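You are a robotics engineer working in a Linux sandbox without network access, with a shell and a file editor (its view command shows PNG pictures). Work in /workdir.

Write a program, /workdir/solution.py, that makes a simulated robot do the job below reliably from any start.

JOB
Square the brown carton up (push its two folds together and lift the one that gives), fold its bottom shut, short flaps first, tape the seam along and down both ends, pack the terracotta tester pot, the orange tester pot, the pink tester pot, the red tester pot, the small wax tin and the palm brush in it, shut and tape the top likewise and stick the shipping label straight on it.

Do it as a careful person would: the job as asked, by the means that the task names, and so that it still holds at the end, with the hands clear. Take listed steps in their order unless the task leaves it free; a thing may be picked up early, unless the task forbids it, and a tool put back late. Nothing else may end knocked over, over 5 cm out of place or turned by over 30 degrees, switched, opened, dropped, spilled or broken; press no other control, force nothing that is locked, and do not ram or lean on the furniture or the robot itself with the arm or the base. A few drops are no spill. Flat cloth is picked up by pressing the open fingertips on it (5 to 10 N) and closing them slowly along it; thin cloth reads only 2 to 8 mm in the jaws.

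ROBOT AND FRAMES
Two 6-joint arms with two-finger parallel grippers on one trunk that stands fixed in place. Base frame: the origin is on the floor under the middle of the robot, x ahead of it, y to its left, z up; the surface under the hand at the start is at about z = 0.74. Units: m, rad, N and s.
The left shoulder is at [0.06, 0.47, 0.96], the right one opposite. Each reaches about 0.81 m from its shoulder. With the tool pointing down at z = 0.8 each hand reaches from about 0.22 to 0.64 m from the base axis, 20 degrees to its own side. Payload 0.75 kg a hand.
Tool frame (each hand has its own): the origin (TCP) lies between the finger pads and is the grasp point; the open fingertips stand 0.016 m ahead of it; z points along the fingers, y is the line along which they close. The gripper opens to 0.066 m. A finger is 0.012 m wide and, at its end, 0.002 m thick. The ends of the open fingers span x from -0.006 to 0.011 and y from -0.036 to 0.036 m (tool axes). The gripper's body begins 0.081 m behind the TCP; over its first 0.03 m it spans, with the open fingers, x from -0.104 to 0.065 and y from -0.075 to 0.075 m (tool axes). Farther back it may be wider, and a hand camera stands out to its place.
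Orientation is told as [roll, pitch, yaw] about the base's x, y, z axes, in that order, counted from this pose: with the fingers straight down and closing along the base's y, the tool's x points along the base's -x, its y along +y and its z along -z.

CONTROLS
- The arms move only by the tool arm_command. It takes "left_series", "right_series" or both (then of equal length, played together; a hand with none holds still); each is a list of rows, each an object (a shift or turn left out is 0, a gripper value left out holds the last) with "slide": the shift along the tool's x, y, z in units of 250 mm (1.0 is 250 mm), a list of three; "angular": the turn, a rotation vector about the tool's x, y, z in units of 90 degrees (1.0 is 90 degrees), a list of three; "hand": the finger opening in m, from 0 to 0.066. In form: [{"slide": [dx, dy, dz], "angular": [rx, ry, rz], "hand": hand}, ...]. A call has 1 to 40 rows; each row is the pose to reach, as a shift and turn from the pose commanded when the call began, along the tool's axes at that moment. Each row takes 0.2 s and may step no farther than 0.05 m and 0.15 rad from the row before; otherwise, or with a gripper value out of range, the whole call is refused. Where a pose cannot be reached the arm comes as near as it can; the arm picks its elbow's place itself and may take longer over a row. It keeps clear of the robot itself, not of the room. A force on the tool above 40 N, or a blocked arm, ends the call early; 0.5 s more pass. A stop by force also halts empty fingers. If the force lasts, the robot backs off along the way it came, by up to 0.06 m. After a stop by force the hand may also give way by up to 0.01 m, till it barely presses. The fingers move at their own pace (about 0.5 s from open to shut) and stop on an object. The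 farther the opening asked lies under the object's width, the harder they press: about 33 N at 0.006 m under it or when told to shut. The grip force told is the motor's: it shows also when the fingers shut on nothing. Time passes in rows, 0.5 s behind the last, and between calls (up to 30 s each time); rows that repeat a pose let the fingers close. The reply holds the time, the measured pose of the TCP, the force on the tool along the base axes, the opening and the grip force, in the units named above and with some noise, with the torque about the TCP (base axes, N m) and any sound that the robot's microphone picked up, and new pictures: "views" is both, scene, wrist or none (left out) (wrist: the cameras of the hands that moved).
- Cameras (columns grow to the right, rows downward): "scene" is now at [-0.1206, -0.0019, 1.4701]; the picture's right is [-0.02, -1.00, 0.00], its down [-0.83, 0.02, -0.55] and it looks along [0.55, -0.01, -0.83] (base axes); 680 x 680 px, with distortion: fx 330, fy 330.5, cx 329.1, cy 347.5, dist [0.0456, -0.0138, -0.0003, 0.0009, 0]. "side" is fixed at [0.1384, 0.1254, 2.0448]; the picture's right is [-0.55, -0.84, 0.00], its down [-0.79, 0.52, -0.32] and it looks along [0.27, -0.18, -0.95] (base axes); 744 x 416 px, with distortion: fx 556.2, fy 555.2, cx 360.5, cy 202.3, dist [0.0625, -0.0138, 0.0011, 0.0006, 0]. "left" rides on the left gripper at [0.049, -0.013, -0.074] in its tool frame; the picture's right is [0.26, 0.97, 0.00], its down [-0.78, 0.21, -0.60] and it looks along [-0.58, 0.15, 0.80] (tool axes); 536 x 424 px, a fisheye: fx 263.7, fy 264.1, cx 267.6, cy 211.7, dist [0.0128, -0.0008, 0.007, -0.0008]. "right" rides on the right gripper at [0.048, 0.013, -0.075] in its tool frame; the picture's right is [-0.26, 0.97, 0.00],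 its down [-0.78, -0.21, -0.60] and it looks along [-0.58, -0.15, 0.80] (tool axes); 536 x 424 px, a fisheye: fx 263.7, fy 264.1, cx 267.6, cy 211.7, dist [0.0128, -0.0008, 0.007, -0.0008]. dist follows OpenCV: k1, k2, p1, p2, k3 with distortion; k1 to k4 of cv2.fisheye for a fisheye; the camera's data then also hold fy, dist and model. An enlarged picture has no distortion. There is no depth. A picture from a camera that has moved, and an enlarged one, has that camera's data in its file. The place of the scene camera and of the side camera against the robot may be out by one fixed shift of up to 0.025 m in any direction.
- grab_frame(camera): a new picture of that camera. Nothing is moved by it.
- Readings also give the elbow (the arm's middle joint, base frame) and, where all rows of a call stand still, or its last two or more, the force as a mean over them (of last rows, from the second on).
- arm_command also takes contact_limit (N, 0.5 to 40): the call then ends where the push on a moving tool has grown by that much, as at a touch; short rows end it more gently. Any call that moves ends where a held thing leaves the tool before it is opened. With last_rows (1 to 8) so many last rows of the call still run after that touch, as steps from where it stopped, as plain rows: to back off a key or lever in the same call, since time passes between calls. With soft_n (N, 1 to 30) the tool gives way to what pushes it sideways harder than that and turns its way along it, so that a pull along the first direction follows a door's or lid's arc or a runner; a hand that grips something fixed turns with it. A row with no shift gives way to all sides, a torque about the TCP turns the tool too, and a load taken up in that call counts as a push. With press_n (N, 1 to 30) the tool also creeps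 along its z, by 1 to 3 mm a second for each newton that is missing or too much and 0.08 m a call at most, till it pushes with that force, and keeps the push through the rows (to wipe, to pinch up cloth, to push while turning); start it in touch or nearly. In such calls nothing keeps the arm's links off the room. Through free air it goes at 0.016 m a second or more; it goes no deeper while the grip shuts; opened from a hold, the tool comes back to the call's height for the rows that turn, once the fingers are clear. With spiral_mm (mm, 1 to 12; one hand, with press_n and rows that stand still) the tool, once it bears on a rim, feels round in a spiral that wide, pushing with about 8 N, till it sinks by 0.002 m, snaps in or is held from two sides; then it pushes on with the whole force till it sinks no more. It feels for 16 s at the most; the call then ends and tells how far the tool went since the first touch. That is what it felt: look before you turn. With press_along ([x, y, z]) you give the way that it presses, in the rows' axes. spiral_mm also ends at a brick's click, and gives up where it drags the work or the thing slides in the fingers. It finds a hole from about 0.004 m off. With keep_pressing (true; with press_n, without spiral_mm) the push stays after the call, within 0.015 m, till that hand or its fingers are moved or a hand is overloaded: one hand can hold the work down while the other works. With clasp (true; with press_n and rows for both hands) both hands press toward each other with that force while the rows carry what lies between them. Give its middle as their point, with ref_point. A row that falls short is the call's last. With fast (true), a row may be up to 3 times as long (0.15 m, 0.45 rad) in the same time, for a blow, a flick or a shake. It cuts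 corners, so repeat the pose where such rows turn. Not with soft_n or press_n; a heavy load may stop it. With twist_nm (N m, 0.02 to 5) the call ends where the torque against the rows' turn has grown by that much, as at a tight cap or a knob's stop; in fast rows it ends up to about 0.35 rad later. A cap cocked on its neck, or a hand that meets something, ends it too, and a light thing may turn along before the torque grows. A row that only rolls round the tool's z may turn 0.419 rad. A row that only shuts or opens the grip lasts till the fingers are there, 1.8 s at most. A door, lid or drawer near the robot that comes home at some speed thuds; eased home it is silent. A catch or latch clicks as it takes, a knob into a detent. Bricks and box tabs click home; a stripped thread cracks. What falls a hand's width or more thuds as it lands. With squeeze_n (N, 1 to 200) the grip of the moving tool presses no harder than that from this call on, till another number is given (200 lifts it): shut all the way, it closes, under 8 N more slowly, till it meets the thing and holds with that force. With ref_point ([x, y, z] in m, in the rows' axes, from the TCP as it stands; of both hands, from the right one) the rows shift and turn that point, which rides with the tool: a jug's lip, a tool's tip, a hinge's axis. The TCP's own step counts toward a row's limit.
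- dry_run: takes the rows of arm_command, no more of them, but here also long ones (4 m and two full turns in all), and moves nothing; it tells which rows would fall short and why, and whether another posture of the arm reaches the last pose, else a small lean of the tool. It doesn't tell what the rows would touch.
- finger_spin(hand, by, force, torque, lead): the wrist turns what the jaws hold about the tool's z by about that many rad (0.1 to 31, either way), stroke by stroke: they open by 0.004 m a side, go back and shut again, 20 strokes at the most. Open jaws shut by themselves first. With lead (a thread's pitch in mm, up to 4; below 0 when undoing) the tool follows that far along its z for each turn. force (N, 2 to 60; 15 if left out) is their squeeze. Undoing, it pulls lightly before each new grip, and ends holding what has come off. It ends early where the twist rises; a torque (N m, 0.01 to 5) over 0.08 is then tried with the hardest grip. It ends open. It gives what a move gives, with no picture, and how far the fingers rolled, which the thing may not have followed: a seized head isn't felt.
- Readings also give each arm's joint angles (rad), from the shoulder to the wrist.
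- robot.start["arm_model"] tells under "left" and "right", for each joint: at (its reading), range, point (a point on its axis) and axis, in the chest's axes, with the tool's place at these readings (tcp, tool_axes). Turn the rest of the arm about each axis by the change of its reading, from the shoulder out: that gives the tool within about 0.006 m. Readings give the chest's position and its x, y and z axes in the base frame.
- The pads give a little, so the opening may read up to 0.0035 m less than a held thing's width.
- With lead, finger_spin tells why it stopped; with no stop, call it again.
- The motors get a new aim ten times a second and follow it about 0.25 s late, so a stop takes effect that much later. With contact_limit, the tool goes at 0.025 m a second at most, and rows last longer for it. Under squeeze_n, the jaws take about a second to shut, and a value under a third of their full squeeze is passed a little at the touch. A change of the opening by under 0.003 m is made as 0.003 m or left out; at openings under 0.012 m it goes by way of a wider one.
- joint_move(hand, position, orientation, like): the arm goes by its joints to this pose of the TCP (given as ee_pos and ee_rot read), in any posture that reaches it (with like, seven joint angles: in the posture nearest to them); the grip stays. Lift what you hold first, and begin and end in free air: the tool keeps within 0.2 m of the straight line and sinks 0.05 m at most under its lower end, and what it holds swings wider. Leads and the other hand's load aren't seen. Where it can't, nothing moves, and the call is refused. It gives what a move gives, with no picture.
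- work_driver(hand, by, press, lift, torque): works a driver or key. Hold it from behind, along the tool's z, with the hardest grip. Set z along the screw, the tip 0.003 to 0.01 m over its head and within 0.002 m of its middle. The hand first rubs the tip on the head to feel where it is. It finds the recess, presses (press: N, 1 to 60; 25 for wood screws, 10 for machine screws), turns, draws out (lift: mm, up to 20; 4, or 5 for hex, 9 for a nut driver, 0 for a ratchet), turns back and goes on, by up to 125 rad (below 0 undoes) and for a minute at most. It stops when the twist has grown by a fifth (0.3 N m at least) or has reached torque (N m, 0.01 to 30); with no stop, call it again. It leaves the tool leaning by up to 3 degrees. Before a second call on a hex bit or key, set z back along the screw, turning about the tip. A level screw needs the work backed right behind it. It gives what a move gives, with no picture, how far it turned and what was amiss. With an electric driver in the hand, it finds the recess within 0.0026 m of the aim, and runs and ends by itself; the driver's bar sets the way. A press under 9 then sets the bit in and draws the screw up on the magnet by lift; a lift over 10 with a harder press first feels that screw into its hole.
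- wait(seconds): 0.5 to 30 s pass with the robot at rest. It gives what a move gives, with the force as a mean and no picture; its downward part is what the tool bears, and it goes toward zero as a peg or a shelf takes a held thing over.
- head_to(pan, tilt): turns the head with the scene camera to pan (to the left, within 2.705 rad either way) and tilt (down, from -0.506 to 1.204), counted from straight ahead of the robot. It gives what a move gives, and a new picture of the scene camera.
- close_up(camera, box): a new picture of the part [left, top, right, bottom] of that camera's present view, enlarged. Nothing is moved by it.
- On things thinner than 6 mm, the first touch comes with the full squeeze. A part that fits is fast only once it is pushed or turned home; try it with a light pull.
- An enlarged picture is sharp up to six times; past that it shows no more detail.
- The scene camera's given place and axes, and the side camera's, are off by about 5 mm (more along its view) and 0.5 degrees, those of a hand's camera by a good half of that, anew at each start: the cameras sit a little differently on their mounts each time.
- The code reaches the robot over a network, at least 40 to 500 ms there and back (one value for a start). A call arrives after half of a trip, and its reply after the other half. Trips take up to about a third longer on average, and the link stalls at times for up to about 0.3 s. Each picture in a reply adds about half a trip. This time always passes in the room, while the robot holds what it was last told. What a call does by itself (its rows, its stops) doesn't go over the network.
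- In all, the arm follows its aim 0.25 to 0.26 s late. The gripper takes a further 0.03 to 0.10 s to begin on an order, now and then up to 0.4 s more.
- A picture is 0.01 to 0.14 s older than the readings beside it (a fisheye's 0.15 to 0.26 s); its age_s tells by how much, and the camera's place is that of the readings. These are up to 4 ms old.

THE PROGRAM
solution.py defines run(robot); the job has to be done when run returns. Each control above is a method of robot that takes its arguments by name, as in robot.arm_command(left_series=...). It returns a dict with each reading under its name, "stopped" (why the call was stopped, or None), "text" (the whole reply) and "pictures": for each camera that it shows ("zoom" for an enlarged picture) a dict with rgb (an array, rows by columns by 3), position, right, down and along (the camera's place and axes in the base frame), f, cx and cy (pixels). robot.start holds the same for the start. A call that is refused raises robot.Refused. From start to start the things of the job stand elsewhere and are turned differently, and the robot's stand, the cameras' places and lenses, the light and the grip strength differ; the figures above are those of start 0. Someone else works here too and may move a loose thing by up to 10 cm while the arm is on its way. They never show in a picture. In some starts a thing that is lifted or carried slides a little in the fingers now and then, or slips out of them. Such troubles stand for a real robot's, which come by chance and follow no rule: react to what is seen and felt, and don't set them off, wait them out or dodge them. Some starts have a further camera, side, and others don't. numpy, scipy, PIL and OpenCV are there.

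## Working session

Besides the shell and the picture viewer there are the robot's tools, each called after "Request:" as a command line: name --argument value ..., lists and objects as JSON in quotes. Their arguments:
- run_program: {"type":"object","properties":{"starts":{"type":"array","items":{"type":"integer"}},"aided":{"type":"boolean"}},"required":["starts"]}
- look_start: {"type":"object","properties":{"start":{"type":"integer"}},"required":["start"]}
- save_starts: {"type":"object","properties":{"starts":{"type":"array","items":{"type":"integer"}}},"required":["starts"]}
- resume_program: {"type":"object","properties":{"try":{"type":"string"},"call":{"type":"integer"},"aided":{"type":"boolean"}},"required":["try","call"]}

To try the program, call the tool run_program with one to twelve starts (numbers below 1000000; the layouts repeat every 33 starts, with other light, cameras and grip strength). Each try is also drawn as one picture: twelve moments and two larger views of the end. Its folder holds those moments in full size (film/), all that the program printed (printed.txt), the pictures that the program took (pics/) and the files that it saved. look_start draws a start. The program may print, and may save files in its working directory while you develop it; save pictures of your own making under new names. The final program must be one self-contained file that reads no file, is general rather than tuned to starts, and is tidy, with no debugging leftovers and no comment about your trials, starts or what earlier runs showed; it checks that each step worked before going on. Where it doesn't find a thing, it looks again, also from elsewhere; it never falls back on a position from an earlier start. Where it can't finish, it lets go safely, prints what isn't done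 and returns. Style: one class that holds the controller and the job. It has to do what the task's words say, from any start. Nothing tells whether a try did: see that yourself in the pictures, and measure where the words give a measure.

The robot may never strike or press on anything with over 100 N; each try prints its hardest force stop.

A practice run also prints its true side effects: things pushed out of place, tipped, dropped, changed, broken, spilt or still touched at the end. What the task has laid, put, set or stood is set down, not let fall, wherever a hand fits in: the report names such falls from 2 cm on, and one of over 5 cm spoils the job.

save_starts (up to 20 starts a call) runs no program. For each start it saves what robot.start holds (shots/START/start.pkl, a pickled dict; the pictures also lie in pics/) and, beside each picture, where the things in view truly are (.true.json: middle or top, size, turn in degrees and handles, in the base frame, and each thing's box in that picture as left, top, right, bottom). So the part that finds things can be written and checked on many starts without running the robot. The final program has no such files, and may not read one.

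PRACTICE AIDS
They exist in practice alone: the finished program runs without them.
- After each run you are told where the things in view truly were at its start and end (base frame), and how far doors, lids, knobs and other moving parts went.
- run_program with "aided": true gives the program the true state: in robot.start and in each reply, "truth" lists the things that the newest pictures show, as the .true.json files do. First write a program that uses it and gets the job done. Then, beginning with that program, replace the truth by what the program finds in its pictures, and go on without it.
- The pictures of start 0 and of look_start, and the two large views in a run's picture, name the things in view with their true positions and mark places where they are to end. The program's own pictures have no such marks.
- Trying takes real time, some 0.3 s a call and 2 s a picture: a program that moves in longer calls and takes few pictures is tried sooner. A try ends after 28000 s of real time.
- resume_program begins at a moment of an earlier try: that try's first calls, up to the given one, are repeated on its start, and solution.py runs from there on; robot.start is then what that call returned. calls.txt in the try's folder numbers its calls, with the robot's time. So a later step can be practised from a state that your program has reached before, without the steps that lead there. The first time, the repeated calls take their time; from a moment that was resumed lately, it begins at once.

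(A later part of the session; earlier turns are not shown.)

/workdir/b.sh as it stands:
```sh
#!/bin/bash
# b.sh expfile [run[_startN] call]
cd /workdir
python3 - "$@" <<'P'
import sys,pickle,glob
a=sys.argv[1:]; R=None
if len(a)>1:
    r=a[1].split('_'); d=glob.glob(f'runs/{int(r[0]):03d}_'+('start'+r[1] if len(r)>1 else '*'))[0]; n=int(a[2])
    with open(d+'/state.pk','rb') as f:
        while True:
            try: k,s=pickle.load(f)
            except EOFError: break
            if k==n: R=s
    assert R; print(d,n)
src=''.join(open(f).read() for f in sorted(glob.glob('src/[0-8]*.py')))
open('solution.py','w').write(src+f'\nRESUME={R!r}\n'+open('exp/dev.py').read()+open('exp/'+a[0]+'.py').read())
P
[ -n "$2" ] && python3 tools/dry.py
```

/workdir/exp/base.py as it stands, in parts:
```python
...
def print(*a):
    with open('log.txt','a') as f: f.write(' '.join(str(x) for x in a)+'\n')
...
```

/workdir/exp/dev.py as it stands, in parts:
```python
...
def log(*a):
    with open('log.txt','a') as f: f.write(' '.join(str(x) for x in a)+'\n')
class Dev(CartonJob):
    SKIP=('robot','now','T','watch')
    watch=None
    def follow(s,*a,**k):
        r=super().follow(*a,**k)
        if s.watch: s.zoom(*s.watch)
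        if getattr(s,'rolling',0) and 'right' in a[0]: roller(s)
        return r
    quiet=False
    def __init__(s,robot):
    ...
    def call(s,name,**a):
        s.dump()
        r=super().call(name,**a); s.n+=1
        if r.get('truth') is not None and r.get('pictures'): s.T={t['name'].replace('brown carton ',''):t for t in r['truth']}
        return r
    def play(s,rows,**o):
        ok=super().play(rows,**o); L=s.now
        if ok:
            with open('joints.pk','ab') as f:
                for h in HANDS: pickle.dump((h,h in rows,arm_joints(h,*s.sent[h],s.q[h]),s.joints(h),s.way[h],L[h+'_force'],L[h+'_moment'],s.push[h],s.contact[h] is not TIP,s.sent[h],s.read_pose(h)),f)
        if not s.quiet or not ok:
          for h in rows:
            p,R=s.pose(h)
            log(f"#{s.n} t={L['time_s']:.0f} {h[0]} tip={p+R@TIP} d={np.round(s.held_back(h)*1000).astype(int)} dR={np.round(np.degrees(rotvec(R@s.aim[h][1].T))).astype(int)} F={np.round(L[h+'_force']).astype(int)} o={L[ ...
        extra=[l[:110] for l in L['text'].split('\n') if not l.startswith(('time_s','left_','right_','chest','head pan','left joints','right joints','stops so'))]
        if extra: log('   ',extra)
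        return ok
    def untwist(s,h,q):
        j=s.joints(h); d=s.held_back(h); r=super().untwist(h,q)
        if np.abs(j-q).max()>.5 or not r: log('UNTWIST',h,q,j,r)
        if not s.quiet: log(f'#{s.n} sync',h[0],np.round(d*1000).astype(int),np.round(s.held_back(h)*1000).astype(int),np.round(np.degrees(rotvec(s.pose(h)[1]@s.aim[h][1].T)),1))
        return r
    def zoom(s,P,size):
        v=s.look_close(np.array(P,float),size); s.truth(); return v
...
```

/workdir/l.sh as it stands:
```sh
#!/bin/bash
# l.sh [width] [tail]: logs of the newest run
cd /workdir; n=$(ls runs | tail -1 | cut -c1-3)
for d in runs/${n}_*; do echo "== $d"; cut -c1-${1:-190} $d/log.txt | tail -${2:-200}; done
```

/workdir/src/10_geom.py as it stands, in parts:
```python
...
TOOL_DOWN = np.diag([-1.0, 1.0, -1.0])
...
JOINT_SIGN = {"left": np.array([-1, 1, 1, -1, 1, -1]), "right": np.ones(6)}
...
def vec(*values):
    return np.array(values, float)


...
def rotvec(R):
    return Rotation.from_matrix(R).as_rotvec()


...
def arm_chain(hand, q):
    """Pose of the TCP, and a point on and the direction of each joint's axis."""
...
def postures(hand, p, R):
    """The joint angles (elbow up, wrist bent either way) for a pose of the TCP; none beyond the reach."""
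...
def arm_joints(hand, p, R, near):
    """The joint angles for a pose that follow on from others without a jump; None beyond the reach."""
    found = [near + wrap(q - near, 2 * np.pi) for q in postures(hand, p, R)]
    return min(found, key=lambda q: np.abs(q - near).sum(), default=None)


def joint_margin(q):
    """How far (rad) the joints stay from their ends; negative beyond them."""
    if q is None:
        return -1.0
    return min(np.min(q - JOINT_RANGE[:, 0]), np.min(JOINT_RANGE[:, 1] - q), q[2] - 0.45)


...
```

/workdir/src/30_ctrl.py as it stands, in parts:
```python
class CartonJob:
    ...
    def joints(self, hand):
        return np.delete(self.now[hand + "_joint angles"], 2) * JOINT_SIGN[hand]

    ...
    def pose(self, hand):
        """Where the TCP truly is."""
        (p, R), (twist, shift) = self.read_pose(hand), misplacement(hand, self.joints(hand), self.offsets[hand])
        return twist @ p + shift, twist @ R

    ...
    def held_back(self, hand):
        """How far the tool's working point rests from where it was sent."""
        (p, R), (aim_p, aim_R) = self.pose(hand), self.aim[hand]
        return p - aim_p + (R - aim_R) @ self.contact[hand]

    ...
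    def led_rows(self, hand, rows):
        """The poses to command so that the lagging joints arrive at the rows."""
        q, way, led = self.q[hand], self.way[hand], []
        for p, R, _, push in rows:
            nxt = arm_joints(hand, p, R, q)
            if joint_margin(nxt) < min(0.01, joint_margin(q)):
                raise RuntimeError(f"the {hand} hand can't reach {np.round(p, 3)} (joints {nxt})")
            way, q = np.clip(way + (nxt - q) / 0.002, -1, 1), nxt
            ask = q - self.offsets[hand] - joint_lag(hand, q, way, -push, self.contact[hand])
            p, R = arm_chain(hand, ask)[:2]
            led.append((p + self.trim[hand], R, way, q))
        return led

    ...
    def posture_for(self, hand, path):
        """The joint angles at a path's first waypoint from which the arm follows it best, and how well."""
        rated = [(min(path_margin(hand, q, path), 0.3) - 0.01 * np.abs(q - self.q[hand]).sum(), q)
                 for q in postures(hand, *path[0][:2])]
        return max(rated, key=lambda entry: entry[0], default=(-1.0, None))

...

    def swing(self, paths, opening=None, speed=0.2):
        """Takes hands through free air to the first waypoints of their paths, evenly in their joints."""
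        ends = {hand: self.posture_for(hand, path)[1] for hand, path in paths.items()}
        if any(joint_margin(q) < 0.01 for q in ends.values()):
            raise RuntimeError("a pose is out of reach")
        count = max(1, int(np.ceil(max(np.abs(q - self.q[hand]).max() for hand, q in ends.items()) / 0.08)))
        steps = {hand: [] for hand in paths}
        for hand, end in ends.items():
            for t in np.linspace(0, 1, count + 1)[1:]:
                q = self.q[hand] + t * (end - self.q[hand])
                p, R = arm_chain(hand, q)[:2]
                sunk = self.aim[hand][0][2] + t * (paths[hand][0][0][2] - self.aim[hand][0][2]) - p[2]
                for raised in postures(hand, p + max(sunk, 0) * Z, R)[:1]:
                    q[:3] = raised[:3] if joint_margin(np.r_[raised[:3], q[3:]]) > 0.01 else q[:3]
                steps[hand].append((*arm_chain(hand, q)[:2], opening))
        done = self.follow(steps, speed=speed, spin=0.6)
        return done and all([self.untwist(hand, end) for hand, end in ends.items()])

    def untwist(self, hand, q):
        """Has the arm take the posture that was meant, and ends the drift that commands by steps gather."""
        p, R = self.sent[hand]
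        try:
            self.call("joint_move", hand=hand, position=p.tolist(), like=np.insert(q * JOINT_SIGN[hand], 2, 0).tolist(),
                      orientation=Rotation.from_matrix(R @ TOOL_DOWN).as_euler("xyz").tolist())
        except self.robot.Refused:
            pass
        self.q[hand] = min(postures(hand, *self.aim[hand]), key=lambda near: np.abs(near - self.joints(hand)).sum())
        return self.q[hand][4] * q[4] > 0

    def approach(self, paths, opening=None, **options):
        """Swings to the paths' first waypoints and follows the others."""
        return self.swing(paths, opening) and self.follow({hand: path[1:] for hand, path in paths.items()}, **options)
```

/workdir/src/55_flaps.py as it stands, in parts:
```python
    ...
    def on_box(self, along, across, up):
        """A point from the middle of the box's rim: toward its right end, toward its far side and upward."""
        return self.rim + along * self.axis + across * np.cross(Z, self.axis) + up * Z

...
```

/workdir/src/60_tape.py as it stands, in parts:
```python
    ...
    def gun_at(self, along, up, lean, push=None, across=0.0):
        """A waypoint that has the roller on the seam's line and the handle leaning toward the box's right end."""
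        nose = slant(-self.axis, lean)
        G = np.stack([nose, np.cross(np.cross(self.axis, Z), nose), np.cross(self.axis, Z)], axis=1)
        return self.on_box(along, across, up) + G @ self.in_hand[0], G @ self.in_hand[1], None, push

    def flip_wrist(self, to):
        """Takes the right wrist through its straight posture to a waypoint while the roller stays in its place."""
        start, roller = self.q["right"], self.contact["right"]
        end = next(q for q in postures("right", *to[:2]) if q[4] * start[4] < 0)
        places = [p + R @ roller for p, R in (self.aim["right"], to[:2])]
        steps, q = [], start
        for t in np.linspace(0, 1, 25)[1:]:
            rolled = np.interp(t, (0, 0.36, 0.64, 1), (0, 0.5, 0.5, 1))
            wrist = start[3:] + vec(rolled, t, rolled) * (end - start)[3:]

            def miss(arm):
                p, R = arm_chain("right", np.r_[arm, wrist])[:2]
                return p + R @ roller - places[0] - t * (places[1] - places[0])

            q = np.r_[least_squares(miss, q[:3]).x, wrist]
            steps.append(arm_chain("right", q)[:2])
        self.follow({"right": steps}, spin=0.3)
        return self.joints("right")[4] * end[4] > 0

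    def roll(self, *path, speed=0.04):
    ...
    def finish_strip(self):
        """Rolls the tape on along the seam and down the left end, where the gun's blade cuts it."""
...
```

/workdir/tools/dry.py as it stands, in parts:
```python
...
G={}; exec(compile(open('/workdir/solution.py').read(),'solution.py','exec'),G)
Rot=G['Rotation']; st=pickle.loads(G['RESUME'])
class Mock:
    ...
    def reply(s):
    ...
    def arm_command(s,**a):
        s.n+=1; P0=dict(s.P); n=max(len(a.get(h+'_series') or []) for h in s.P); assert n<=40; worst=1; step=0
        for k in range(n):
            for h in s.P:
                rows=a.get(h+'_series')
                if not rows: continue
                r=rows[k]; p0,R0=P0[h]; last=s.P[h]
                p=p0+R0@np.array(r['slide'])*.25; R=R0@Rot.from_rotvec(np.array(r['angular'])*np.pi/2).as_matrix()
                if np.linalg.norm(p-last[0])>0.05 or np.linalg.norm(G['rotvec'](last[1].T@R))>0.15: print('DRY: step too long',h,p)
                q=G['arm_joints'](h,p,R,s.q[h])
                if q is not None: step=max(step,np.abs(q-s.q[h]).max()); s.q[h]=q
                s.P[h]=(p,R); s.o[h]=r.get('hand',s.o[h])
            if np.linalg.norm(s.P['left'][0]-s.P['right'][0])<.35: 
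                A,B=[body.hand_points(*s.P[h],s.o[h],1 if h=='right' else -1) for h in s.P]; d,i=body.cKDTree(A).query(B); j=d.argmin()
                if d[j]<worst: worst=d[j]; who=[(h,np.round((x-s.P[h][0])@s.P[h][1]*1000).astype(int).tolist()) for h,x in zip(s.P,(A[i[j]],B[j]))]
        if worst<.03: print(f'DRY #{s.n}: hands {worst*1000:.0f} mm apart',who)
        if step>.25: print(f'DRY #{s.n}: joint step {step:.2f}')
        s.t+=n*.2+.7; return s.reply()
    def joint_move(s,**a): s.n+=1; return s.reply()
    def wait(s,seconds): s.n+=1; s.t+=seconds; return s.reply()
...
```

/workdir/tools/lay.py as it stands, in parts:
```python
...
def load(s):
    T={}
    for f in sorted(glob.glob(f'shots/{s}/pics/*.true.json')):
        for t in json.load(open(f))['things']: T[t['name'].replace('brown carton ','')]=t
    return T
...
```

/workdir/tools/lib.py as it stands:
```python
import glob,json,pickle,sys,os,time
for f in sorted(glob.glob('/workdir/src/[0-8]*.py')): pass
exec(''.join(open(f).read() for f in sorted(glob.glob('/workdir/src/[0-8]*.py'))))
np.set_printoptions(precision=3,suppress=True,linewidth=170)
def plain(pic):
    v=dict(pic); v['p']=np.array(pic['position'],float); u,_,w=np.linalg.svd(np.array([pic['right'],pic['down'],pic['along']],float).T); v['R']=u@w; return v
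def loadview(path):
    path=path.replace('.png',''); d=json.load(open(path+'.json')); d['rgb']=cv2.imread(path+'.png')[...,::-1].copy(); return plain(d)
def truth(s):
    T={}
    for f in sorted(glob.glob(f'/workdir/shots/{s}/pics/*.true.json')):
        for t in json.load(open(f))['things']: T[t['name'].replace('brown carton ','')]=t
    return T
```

View /workdir/tmp/m.png

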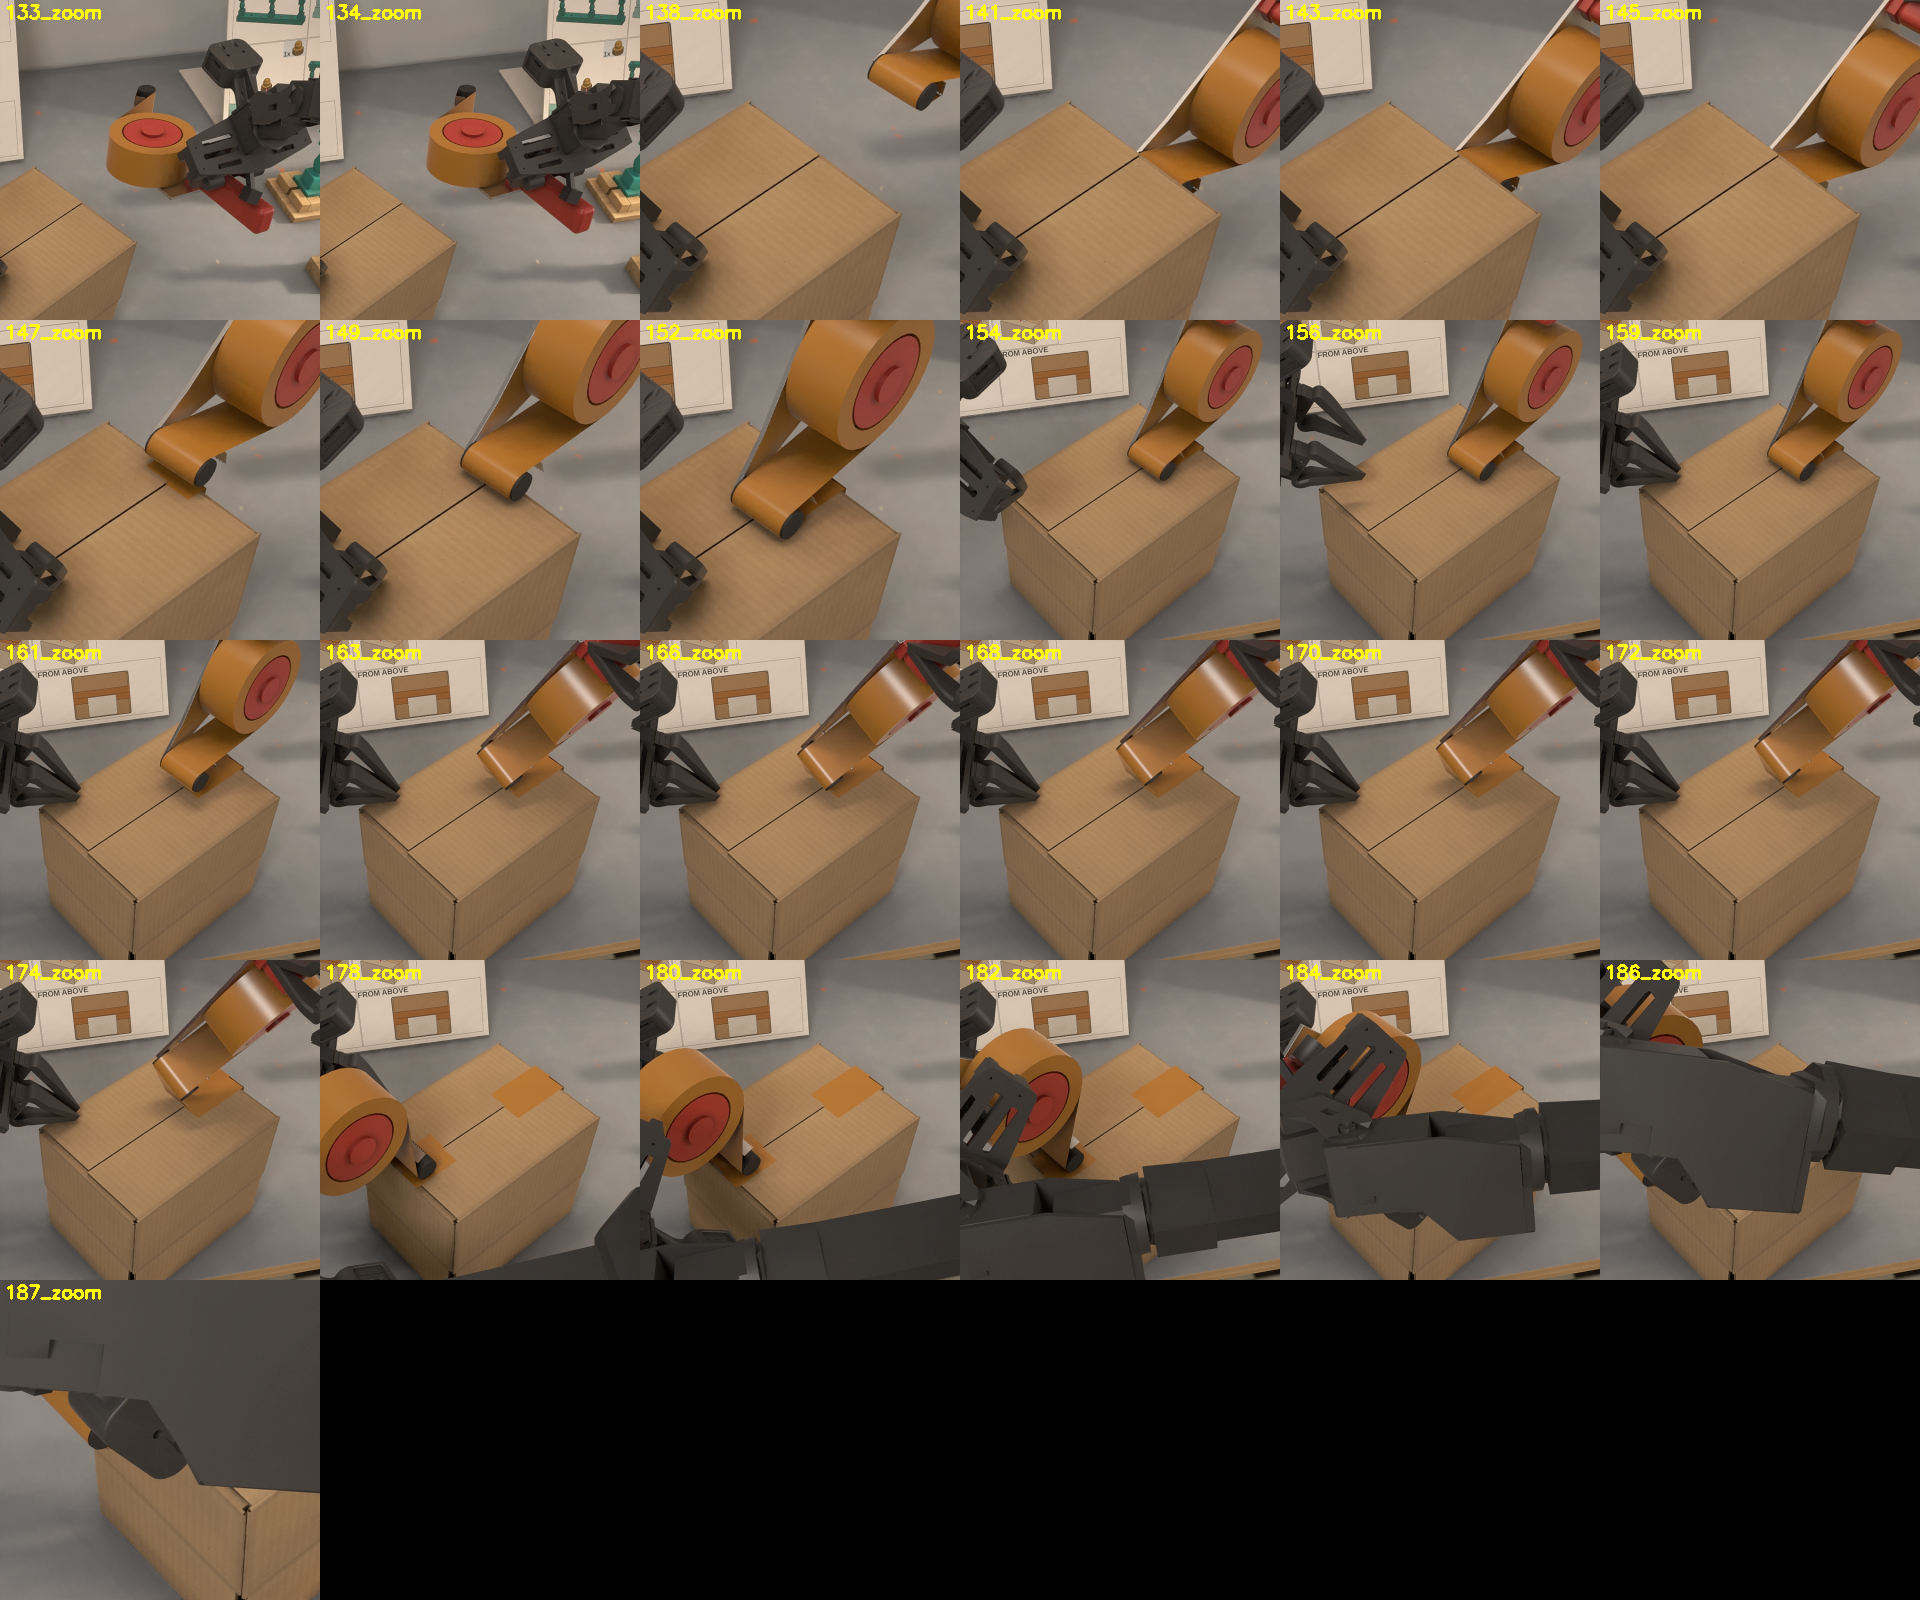

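```bash
cd /workdir && python3 - <<'E'
s=open('src/30_ctrl.py').read()
a=s.index("    def swing("); b=s.index("    def approach(")
s=s[:a]+'''    def swing(self, paths, opening=None, speed=0.2):
        """Takes hands through free air to the first waypoints of their paths, evenly in their joints."""
        for hand, path in paths.items():
            start, end = self.q[hand], self.posture_for(hand, path)[1]
            if joint_margin(end) < 0.01:
                raise RuntimeError(f"the {hand} hand can't reach {np.round(path[0][0], 3)}")
            steps = []
            for t in np.linspace(0, 1, int(np.abs(end - start).max() / 0.08) + 2)[1:]:
                q = start + t * (end - start)
                p, R = arm_chain(hand, q)[:2]
                sunk = self.aim[hand][0][2] + t * (path[0][0][2] - self.aim[hand][0][2]) - p[2]
                for raised in postures(hand, p + max(sunk, 0) * Z, R)[:1]:
                    q[:3] = raised[:3] if joint_margin(np.r_[raised[:3], q[3:]]) > 0.01 else q[:3]
                steps.append(q)
            self.lead_joints(hand, steps, opening, speed=speed, spin=0.6)
            self.set_joints(hand, end)

    def lead_joints(self, hand, steps, opening=None, **options):
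        """Leads an arm through joint angles; rows can't take the wrist through its straight posture, a joint move can."""
        side = np.sign(self.q[hand][4] - self.offsets[hand][4])
        bends = [(q[4] - self.offsets[hand][4]) * side for q in steps]
        crossing = bends[-1] < 0
        before = [q for q, bend in zip(steps, bends) if bend > 0.15 or not crossing]
        after = [q for q, bend in zip(steps, bends) if bend < -0.15] or steps[-1:]
        if before:
            self.follow({hand: [(*arm_chain(hand, q)[:2], opening) for q in before]}, **options)
        if crossing:
            self.set_joints(hand, after[0])
            self.follow({hand: [(*arm_chain(hand, q)[:2], opening) for q in after]}, **options)

    def set_joints(self, hand, q):
        """Moves an arm by its joints to a posture close by. This also ends the drift that rows gather."""
        way, self.q[hand] = np.clip(self.way[hand] + (q - self.q[hand]) / 0.002, -1, 1), q
        self.way[hand], self.aim[hand] = way, arm_chain(hand, q)[:2]
        p, R = self.sent[hand] = self.led_rows(hand, [(*self.aim[hand], None, self.push[hand])])[0][:2]
        self.call("joint_move", hand=hand, position=p.tolist(),
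                  like=np.insert((q - self.offsets[hand]) * JOINT_SIGN[hand], 2, 0).tolist(),
                  orientation=Rotation.from_matrix(R @ TOOL_DOWN).as_euler("xyz").tolist())

'''+s[b:]
s=s.replace("""        return self.swing(paths, opening) and self.follow({hand: path[1:] for hand, path in paths.items()}, **options)""","""        self.swing(paths, opening)
        return self.follow({hand: path[1:] for hand, path in paths.items()}, **options)""")
open('src/30_ctrl.py','w').write(s)
s=open('src/60_tape.py').read()
s=s.replace("""            steps.append(arm_chain("right", q)[:2])
        self.follow({"right": steps}, spin=0.3)
        return self.joints("right")[4] * end[4] > 0
""","""            steps.append(q)
        self.lead_joints("right", steps, spin=0.3)
""")
s=s.replace("""            rolled = np.interp(t, (0, 0.36, 0.64, 1), (0, 0.5, 0.5, 1))
            wrist = start[3:] + vec(rolled, t, rolled) * (end - start)[3:]
""","""            wrist = (start + t * (end - start))[3:]
""")
open('src/60_tape.py','w').write(s)
s=open('exp/dev.py').read()
a=s.index("    def untwist"); b=s.index("    def zoom")
s=s[:a]+'''    def set_joints(s,h,q):
        j=s.joints(h); t=s.now['time_s']; super().set_joints(h,q); far=np.abs(j+s.offsets[h]-q).max()
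        if far>.2 or not s.quiet: log(f"#{s.n} joints {h[0]} by {far:.2f} in {s.now['time_s']-t:.1f}s",np.round(s.held_back(h)*1000).astype(int),np.round(np.degrees(rotvec(s.pose(h)[1]@s.aim[h][1].T)),1),s.now['stopped'] or '')
'''+s[b:]
open('exp/dev.py','w').write(s)
s=open('tools/dry.py').read()
s=s.replace("    def joint_move(s,**a): s.n+=1; return s.reply()","""    def joint_move(s,hand,position,orientation,like=None):
        s.n+=1; s.P[hand]=(np.array(position),Rot.from_euler('xyz',orientation).as_matrix()@G['TOOL_DOWN'])
        s.q[hand]=G['arm_joints'](hand,*s.P[hand],np.delete(like,2)*G['JOINT_SIGN'][hand] if like else s.q[hand]); return s.reply()""")
s=s.replace("if step>.25","if step>.5")
open('tools/dry.py','w').write(s)
E
cat > exp/e44.py <<'E'
def script(b):
    b.rolling=True; b.watch=(b.on_box(-.03,0,0),.36)
    src=b.follow; n=[0]
    def skip(*a,**k): pass
    b.follow=skip; ap=b.approach; b.approach=skip; r=b.roll
    def roll(*p,**k):
        del b.follow,b.approach,b.roll; return r(*p,**k)
    b.roll=roll
    b.finish_strip(); b.watch=None; b.rolling=False
    b.follow({'right':[b.gun_at(0,.12,-20)]}); b.flip_wrist(b.gun_at(0.04,.12,20)); b.follow({'right':[b.gun_at(.2,.1,40)]})
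    b.zoom(b.on_box(-.05,0,-.02),.3)
E
sed -i "s/    SKIP=('robot','now','T','watch')/    SKIP=('robot','now','T','watch','follow','approach','roll')/" exp/dev.py
./b.sh e44 59 126
```

```text
runs/059_start22 126
DRY t=43 ok
```

Request:
resume_program --try "059_start22" --call 126 --aided true

```text
start 22: the program ran to its end; ended at 329 s after 5 calls; force stops 0; side effects: kit carton back bottom is still touched; kit gun is still touched; picture: runs/060_start22/film.png
truly, at the start (base frame, m): brown carton middle [0.48, -0.005, 0.742], turned -90.0 degrees; terracotta tester pot middle [0.656, 0.117, 0.766], turned 44.0 degrees; brown carton inside top [0.435, -0.005, 0.823], turned -90.0 degrees; orange tester pot middle [0.316, 0.181, 0.766], turned 121.0 degrees; pink tester pot middle [0.449, 0.139, 0.766], turned -119.0 degrees; red tester pot middle [0.467, 0.268, 0.766], turned -69.0 degrees; small wax tin middle [0.548, 0.328, 0.754], turned -126.0 degrees; palm brush middle [0.35, 0.31, 0.771], turned 65.0 degrees; shipping label middle [0.64, 0.225, 0.815], turned -90.0 degrees; brown carton left bottom flap middle [0.393, 0.025, 0.748], turned to 0.0 degrees (shut 90.0, open 0.0); brown carton front bottom flap middle [0.389, -0.005, 0.742], turned to 0.0 degrees (shut 90.0, open 0.0); brown carton left wall middle [0.48, 0.025, 0.748], turned to 2.0 degrees (shut 90.0, open 0.0); brown carton back bottom flap middle [0.389, -0.165, 0.751], turned to 0.0 degrees (shut 90.0, open 0.0); brown carton back wall middle [0.48, -0.165, 0.751], turned to 178.0 degrees (shut 90.0, open 0.0); brown carton left top flap middle [0.567, 0.025, 0.748], turned to 0.0 degrees (shut 90.0, open 0.0); brown carton front top flap middle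 [0.571, -0.005, 0.742], turned to 0.0 degrees (shut 90.0, open 0.0)
truly, at the end (base frame, m): brown carton middle [0.325, -0.222, 0.871], turned -60.0 degrees; terracotta tester pot middle [0.656, 0.117, 0.766], turned 44.0 degrees; brown carton inside top [0.396, -0.181, 0.916], turned -60.0 degrees; orange tester pot middle [0.316, 0.181, 0.766], turned 121.0 degrees; pink tester pot middle [0.449, 0.139, 0.766], turned -119.0 degrees; red tester pot middle [0.467, 0.268, 0.766], turned -69.0 degrees; small wax tin middle [0.548, 0.328, 0.754], turned -126.0 degrees; palm brush middle [0.35, 0.31, 0.771], turned 65.0 degrees; shipping label middle [0.64, 0.225, 0.815], turned -90.0 degrees; red tape gun middle [0.401, -0.294, 1.087], turned 48.0 degrees; brown carton left bottom flap middle [0.361, -0.121, 0.918], turned to 90.0 degrees (shut 90.0, open 0.0); brown carton back bottom flap middle [0.433, -0.163, 0.922], turned to 90.3 degrees (shut 90.0, open 0.0); brown carton back wall middle [0.468, -0.143, 0.871], turned to 91.2 degrees (shut 90.0, open 0.0); brown carton left wall middle [0.341, -0.085, 0.871], turned to 88.8 degrees (shut 90.0, open 0.0); brown carton front bottom flap middle [0.36, -0.202, 0.922], turned to 90.3 degrees (shut 90.0, open 0.0); brown carton right bottom flap middle [0.433, -0.244, 0.918], turned to 90.0 degrees (shut 90.0, open 0.0)
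truly, parts that move: brown carton left bottom flap turns from 90 (shut) to 0 (open) degrees: 0 at the start, 0 to 90 on the way, 90 at the end; brown carton front bottom flap turns from 90 (shut) to 0 (open) degrees: 0 at the start, 0 to 90.3 on the way, 90.3 at the end; brown carton left wall turns from 90 (shut) to 0 (open) degrees: 2 at the start, 2 to 88.8 on the way, 88.8 at the end; brown carton back bottom flap turns from 90 (shut) to 0 (open) degrees: 0 at the start, 0 to 90.3 on the way, 90.3 at the end; brown carton back wall turns from 90 (shut) to 0 (open) degrees: 178 at the start, 91.2 to 178 on the way, 91.2 at the end; brown carton left top flap turns from 90 (shut) to 0 (open) degrees: 0 at the start, 0 to 0 on the way, 0 at the end; brown carton front top flap turns from 90 (shut) to 0 (open) degrees: 0 at the start, 0 to 0 on the way, 0 at the end; brown carton right bottom flap turns from 90 (shut) to 0 (open) degrees: 90 at the start, 90 to 90 on the way, 90 at the end
```

```bash
cd /workdir && ./l.sh 150 | sed 's/brown carton/bc/; s/red tape gun/gun/; s/| gun [^|]*//' | uniq -f1 | head -70; python3 tools/m.py last -k zoom -c 5 -s 380
```

```text
== runs/060_start22
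#127 t=325 r tip=[ 0.477 -0.281  1.11 ] d=[-4 -1 -2] dR=[0 1 1] F=[  1   0 -10] o=21.7 g=33
  @128 bc [0.325, -0.222, 0.871] y-60.0 t90 | Bb=90 Bw=91 Fb=90 Lb=90 Lw=89 Rb=90
    roller [29. -4. 32.] gun true-model [6. 4. 6.] axis [  1. -57.   1.]
#129 t=329 r tip=[ 0.393 -0.281  1.126] d=[-2  2  2] dR=[0 1 0] F=[6 3 0] o=21.7 g=33
  @130 bc [0.325, -0.222, 0.871] y-60.0 t90 | Bb=90 Bw=91 Fb=90 Lb=90 Lw=89 Rb=90
    roller [27. -1. 35.] gun true-model [5. 2. 8.] axis [ -0. -53. -23.]
Traceback (most recent call last):
  File "solution.py", line 947, in run
  File "solution.py", line 1016, in script
  File "solution.py", line 878, in finish_strip
  File "solution.py", line 852, in flip_wrist
  File "solution.py", line 563, in lead_joints
  File "solution.py", line 936, in set_joints
  File "solution.py", line 571, in set_joints
  File "solution.py", line 920, in call
  File "solution.py", line 405, in call
Refused: it found no way there; nothing moved
runs/060_start22 3
```

View /workdir/tmp/m.png

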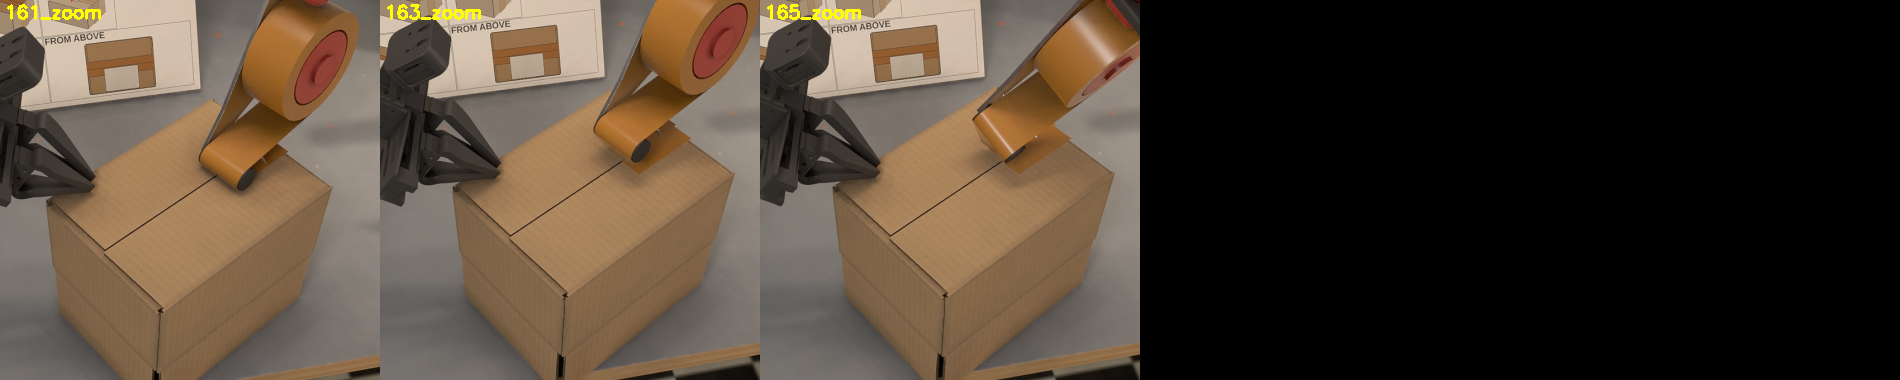

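```bash
cd /workdir && python3 - <<'E'
import sys; sys.path.insert(0,'/workdir/tools')
from lib import *
for d in ('059','060'):
  with open(f'runs/{d}_start22/state.pk','rb') as f:
    while True:
        try: k,s=pickle.load(f)
        except EOFError: break
        s=pickle.loads(s)
        if 126<=k<=133: print(d,k,s['q']['right'],s['offsets']['right'] if k==126 else '')
  with open(f'runs/{d}_start22/joints.pk','rb') as f:
    R=[]
    while True:
        try: r=pickle.load(f)
        except EOFError: break
        if r[0]=='right' and r[1]: R.append(r)
    for r in R[-9:] : print('  cmd',r[2],'read',r[3])
st=pickle.load(open('shots/22/start.pkl','rb'))
for j in st['arm_model']['right']['joints'] if 'joints' in st['arm_model']['right'] else [st['arm_model']['right']]: print(j)
E
```

```text
059 126 [ 0.206 -0.182  1.924 -2.365 -0.71  -0.575] [-0.047 -0.003  0.001  0.112  0.025 -0.048]
059 127 [ 0.213 -0.196  1.87  -2.43  -0.745 -0.483] 
059 128 [ 0.213 -0.196  1.87  -2.43  -0.745 -0.483] 
059 129 [ 0.55  -0.617  2.411 -1.838 -0.006 -1.289] 
059 130 [ 0.55  -0.617  2.411 -1.838 -0.006 -1.289] 
059 131 [ 0.55  -0.617  2.413 -1.893 -0.008 -1.242] 
059 132 [ 0.55  -0.617  2.413 -1.893 -0.008 -1.242] 
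059 133 [ 0.55  -0.617  2.412 -2.185 -0.01  -0.948] 
  cmd [-0.025 -0.026  1.786 -2.259 -1.002 -0.761] read [-0.035  0.005  1.785 -2.255 -1.011 -0.764]
  cmd [ 0.262 -0.195  1.905 -2.542 -0.755 -0.529] read [ 0.251 -0.18   1.901 -2.525 -0.759 -0.529]
  cmd [ 0.266 -0.213  1.825 -2.549 -0.789 -0.414] read [ 0.262 -0.183  1.857 -2.555 -0.789 -0.426]
  cmd [ 0.6   -0.625  2.391 -2.299 -0.036 -0.896] read [ 0.597 -0.623  2.405 -2.073 -0.037 -1.124]
  cmd [ 1.57   0.749  1.082 -1.38   1.519 -2.41 ] read [ 1.566  0.738  1.044 -1.429  1.532 -2.468]
  cmd [ 1.526  0.564  1.229 -1.318  1.414 -2.308] read [ 1.532  0.578  1.196 -1.36   1.426 -2.353]
  cmd [ 1.475  0.411  1.373 -1.255  1.293 -2.22 ] read [ 1.487  0.421  1.337 -1.3    1.311 -2.262]
  cmd [ 1.408  0.266  1.514 -1.194  1.152 -2.147] read [ 1.424  0.262  1.478 -1.241  1.169 -2.182]
  cmd [ 1.489  0.395  0.961 -1.075  1.425 -2.467] read [ 1.496  0.398  0.946 -1.094  1.433 -2.484]
060 126 [ 0.206 -0.182  1.924 -2.365 -0.71  -0.575] [-0.047 -0.003  0.001  0.112  0.025 -0.048]
060 127 [ 0.213 -0.196  1.87  -2.43  -0.745 -0.483] 
060 128 [ 0.213 -0.196  1.87  -2.43  -0.745 -0.483] 
060 129 [ 0.438 -0.595  2.394 -1.787 -0.139 -1.285] 
060 130 [ 0.703 -0.612  2.397 -1.43   0.198 -1.73 ] 
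060 130 [ 0.703 -0.612  2.397 -1.43   0.198 -1.73 ] 
  cmd [ 0.266 -0.213  1.825 -2.549 -0.789 -0.414] read [ 0.26  -0.183  1.855 -2.553 -0.792 -0.429]
  cmd [ 0.49  -0.609  2.368 -2.005 -0.168 -1.13 ] read [ 0.483 -0.59   2.379 -2.012 -0.176 -1.121]
{'at': [1.00077, 0.72466, 0.0, 0.79744, -0.00087, 1.64427, 0.99257], 'range': [[-3.05433, 3.05433], [-1.81514, 1.22173], [0.0, 0.0], [0.03491, 3.10669], [-3.05433, 3.05433], [-1.8326, 2.19911], [-3.05433, 3.05433]], 'point': [[0.06, -0.47, -0.048], [0.06, -0.47, 0.0], [0.06, -0.47, 0.0], [0.1914, -0.2651, 0.1852], [0.2992, -0.0969, 0.1949], [0.3531, -0.0128, 0.1998], [0.3517, -0.015, 0.0951]], 'axis': [[0.0, 0.0, 1.0], [-0.8419, 0.5396, 0.0], [0.0, 0.0, 0.0], [-0.8419, 0.5396, 0.0], [0.539, 0.8409, 0.0487], [-0.8419, 0.5397, -0.0009], [-0.0126, -0.0214, -0.9997]], 'slides': [False, False, False, False, False, False, False], 'tcp': [0.3506, -0.0171, 0.0001], 'tool_axes': [[-0.9999, -0.0072, 0.012], [-0.0075, 0.9997, -0.0213], [-0.0118, -0.0214, -0.9997]]}
```

```bash
cd /workdir && python3 - <<'E'
s=open('src/30_ctrl.py').read()
a=s.index("    def lead_joints("); b=s.index("    def approach(")
s=s[:a]+'''    def lead_joints(self, hand, steps, opening=None, speed=0.2, spin=0.6):
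        """Leads an arm through joint angles; the forearm doesn't roll while the wrist passes its straight posture."""
        steps = np.array([self.q[hand], *steps])
        bend = steps[:, 4] - self.offsets[hand][4]
        if bend[0] * bend[-1] < 0:
            straight = np.abs(bend) < 0.2
            straight[[0, -1]] = False
            roll = np.interp(0, *(column[np.argsort(bend)] for column in (bend, steps[:, 3])))
            steps[straight, 5] += steps[straight, 3] - roll
            steps[straight, 3] = roll
        rows = []
        for start, end in zip(steps, steps[1:]):
            (p0, R0), (p1, R1) = arm_chain(hand, start)[:2], arm_chain(hand, end)[:2]
            count = max(np.linalg.norm(p1 - p0) / min(0.2 * speed, 0.034), np.linalg.norm(rotvec(R0.T @ R1)) / min(0.2 * spin, 0.105),
                        np.abs(end - start).max() / 0.2)
            rows += [(*arm_chain(hand, q)[:2], opening, self.push[hand], q) for q in np.linspace(start, end, int(count) + 2)[1:]]
        return self.play({hand: rows})

    def set_joints(self, hand):
        """Ends the drift that rows gather, by a joint move to the pose that is commanded already."""
        p, R = self.sent[hand]
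        try:
            self.call("joint_move", hand=hand, position=p.tolist(),
                      like=np.insert((self.q[hand] - self.offsets[hand]) * JOINT_SIGN[hand], 2, 0).tolist(),
                      orientation=Rotation.from_matrix(R @ TOOL_DOWN).as_euler("xyz").tolist())
        except self.robot.Refused:
            self.q[hand] = arm_joints(hand, *self.aim[hand], self.joints(hand))

'''+s[b:]
s=s.replace("""            self.lead_joints(hand, steps, opening, speed=speed, spin=0.6)
            self.set_joints(hand, end)
""","""            self.lead_joints(hand, steps, opening, speed)
            self.set_joints(hand)
""")
s=s.replace("""        for p, R, _, push in rows:
            nxt = arm_joints(hand, p, R, q)
""","""        for p, R, _, push, *given in rows:
            nxt = given[0] if given else arm_joints(hand, p, R, q)
""")
open('src/30_ctrl.py','w').write(s)
s=open('exp/dev.py').read()
s=s.replace("def set_joints(s,h,q):","def set_joints(s,h):").replace("super().set_joints(h,q)","q=s.q[h]; super().set_joints(h)")
s=s.replace("extra=[l[:110]","extra=[l[:200]")
open('exp/dev.py','w').write(s)
E
./b.sh e44 59 126
```

```text
runs/059_start22 126
DRY #129: joint step 1.07
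DRY t=44 ok
```

Request:
resume_program --try "059_start22" --call 126 --aided true

```text
start 22: the program ran to its end; ended at 370 s after 28 calls; force stops 0; side effects: kit carton back bottom is still touched; kit gun is still touched; picture: runs/061_start22/film.png
truly, at the start (base frame, m): brown carton middle [0.48, -0.005, 0.742], turned -90.0 degrees; terracotta tester pot middle [0.656, 0.117, 0.766], turned 44.0 degrees; brown carton inside top [0.435, -0.005, 0.823], turned -90.0 degrees; orange tester pot middle [0.316, 0.181, 0.766], turned 121.0 degrees; pink tester pot middle [0.449, 0.139, 0.766], turned -119.0 degrees; red tester pot middle [0.467, 0.268, 0.766], turned -69.0 degrees; small wax tin middle [0.548, 0.328, 0.754], turned -126.0 degrees; palm brush middle [0.35, 0.31, 0.771], turned 65.0 degrees; shipping label middle [0.64, 0.225, 0.815], turned -90.0 degrees; brown carton left bottom flap middle [0.393, 0.025, 0.748], turned to 0.0 degrees (shut 90.0, open 0.0); brown carton front bottom flap middle [0.389, -0.005, 0.742], turned to 0.0 degrees (shut 90.0, open 0.0); brown carton left wall middle [0.48, 0.025, 0.748], turned to 2.0 degrees (shut 90.0, open 0.0); brown carton back bottom flap middle [0.389, -0.165, 0.751], turned to 0.0 degrees (shut 90.0, open 0.0); brown carton back wall middle [0.48, -0.165, 0.751], turned to 178.0 degrees (shut 90.0, open 0.0); brown carton left top flap middle [0.567, 0.025, 0.748], turned to 0.0 degrees (shut 90.0, open 0.0); brown carton front top flap middle [0.571, -0.005, 0.742], turned to 0.0 degrees (shut 90.0, open 0.0)
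truly, at the end (base frame, m): brown carton middle [0.324, -0.223, 0.871], turned -60.0 degrees; terracotta tester pot middle [0.656, 0.117, 0.766], turned 44.0 degrees; brown carton inside top [0.395, -0.182, 0.916], turned -60.0 degrees; orange tester pot middle [0.316, 0.181, 0.766], turned 121.0 degrees; pink tester pot middle [0.449, 0.139, 0.766], turned -119.0 degrees; red tester pot middle [0.467, 0.268, 0.766], turned -69.0 degrees; small wax tin middle [0.548, 0.328, 0.754], turned -126.0 degrees; palm brush middle [0.35, 0.31, 0.771], turned 65.0 degrees; shipping label middle [0.64, 0.225, 0.815], turned -90.0 degrees; red tape gun middle [0.568, -0.478, 1.116], turned 122.0 degrees; brown carton left bottom flap middle [0.36, -0.122, 0.918], turned to 90.0 degrees (shut 90.0, open 0.0); brown carton back bottom flap middle [0.432, -0.164, 0.922], turned to 90.2 degrees (shut 90.0, open 0.0); brown carton back wall middle [0.467, -0.144, 0.871], turned to 91.2 degrees (shut 90.0, open 0.0); brown carton left wall middle [0.34, -0.086, 0.871], turned to 88.8 degrees (shut 90.0, open 0.0); brown carton front bottom flap middle [0.359, -0.202, 0.922], turned to 90.2 degrees (shut 90.0, open 0.0); brown carton right bottom flap middle [0.432, -0.245, 0.918], turned to 90.0 degrees (shut 90.0, open 0.0)
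truly, parts that move: brown carton left bottom flap turns from 90 (shut) to 0 (open) degrees: 0 at the start, 0 to 90 on the way, 90 at the end; brown carton front bottom flap turns from 90 (shut) to 0 (open) degrees: 0 at the start, 0 to 90.3 on the way, 90.2 at the end; brown carton left wall turns from 90 (shut) to 0 (open) degrees: 2 at the start, 2 to 88.8 on the way, 88.8 at the end; brown carton back bottom flap turns from 90 (shut) to 0 (open) degrees: 0 at the start, 0 to 90.3 on the way, 90.2 at the end; brown carton back wall turns from 90 (shut) to 0 (open) degrees: 178 at the start, 91.2 to 178 on the way, 91.2 at the end; brown carton left top flap turns from 90 (shut) to 0 (open) degrees: 0 at the start, 0 to 0 on the way, 0 at the end; brown carton front top flap turns from 90 (shut) to 0 (open) degrees: 0 at the start, 0 to 0 on the way, 0 at the end; brown carton right bottom flap turns from 90 (shut) to 0 (open) degrees: 90 at the start, 90 to 90 on the way, 90 at the end
```

```bash
cd /workdir && ./l.sh 220 | sed 's/brown carton/bc/; s/red tape gun/gun/; s/| gun [^|]*//' | grep -v "y-60.0 t90" | head -70; python3 tools/m.py last -k zoom -c 5 -s 380
```

```text
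== runs/061_start22
#127 t=325 r tip=[ 0.477 -0.281  1.109] d=[-4  0 -1] dR=[0 1 0] F=[  1   0 -10] o=21.7 g=33
    roller [28. -4. 33.] gun true-model [6. 4. 5.] axis [  0. -57.   1.]
#129 t=329 r tip=[ 0.383 -0.272  1.128] d=[0 0 0] dR=[0 0 0] F=[6 3 0] o=21.7 g=33
    ["right hand out of reach, approached as far as the arm can: row 17 (row 17: the arm can't take that pose from this posture; short by 0.006 m and 0.035 rad)"]
#130 t=330 r tip=[ 0.383 -0.272  1.127] d=[0 0 0] dR=[0 0 0] F=[ 0 -1 -3] o=21.7 g=32
    ["right hand out of reach, approached as far as the arm can: row 1 (row 1: the arm can't take that pose from this posture; short by 0.017 m and 0.035 rad)"]
    roller [29.  1. 35.] gun true-model [ 2.  1. 10.] axis [  1. -52. -25.]
#132 t=332 r tip=[ 0.38  -0.271  1.132] d=[-2  3  5] dR=[1 0 0] F=[-3  4 -6] o=21.7 g=33
    roller [25.  1. 41.] gun true-model [ 2.  1. 10.] axis [  1. -51. -25.]
#134 t=333 r tip=[ 0.38  -0.271  1.132] d=[0 0 0] dR=[0 0 0] F=[-3  2 -7] o=21.7 g=33
    ["right hand out of reach, approached as far as the arm can: row 1 (row 1: the arm can't take that pose from this posture; short by 0.012 m and 0.035 rad)"]
    roller [26.  1. 41.] gun true-model [ 1.  1. 10.] axis [  1. -51. -25.]
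#136 t=334 r tip=[ 0.381 -0.271  1.135] d=[0 0 0] dR=[0 0 0] F=[-2  0 -6] o=21.7 g=34
    ["right hand out of reach, approached as far as the arm can: row 1 (row 1: the arm can't take that pose from this posture; short by 0.017 m and 0.035 rad)"]
    roller [27.  4. 44.] gun true-model [ 1.  0. 11.] axis [  1. -51. -26.]
#139 t=345 r tip=[0.287 0.054 1.057] d=[1 7 9] dR=[ 2 -1 -1] F=[  0 -16  -6] o=21.7 g=33
    roller [-131.    4.    4.] gun true-model [-3. -0.  5.] axis [ -1. -57.  -1.]
#141 t=347 r tip=[0.289 0.057 1.014] d=[ 9  3 21] dR=[ 0 -2  0] F=[-1  4  0] o=21.7 g=33
    ['heard: rip']
    roller [-124.    9.  -29.] gun true-model [-3. -0.  4.] axis [ -0. -57.  -2.]
#143 t=349 r tip=[0.303 0.038 1.037] d=[15  2 24] dR=[ 0 -3  0] F=[-2 17 -5] o=22.1 g=33
    roller [-120.   14.  -26.] gun true-model [-3. -1.  4.] axis [  0. -57.  -2.]
#145 t=351 r tip=[0.315 0.014 1.056] d=[16  1 24] dR=[ 0 -3  0] F=[ 0 16 -3] o=22.1 g=33
    roller [-119.   15.  -26.] gun true-model [-3. -1.  4.] axis [  0. -57.  -3.]
#147 t=353 r tip=[ 0.327 -0.011  1.071] d=[15  3 26] dR=[ 0 -4  1] F=[-1 12 -4] o=22.1 g=33
    ['heard: snap']
    roller [-120.   15.  -24.] gun true-model [-2.  0.  4.] axis [  1. -57.  -3.]
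#149 t=356 r tip=[0.302 0.021 1.175] d=[ 5  2 19] dR=[ 0 -2  0] F=[  0 -15 -12] o=22.1 g=33
    roller [-165.    5.   79.] gun true-model [-2. -2.  4.] axis [  0. -57.  -2.]
#151 t=358 r tip=[ 0.399 -0.155  1.244] d=[ 4 -3 20] dR=[ 1 -2  0] F=[ 2  5 -2] o=22.1 g=33
#152 t=367 r tip=[ 0.48  -0.294  1.218] d=[ 1  1 20] dR=[ 1 -2  0] F=[ -8  -2 -11] o=21.7 g=33
#153 t=369 r tip=[ 0.585 -0.476  1.155] d=[ 3 -3 19] dR=[ 1 -2  0] F=[-11   4 -10] o=21.7 g=33
runs/061_start22 13
```

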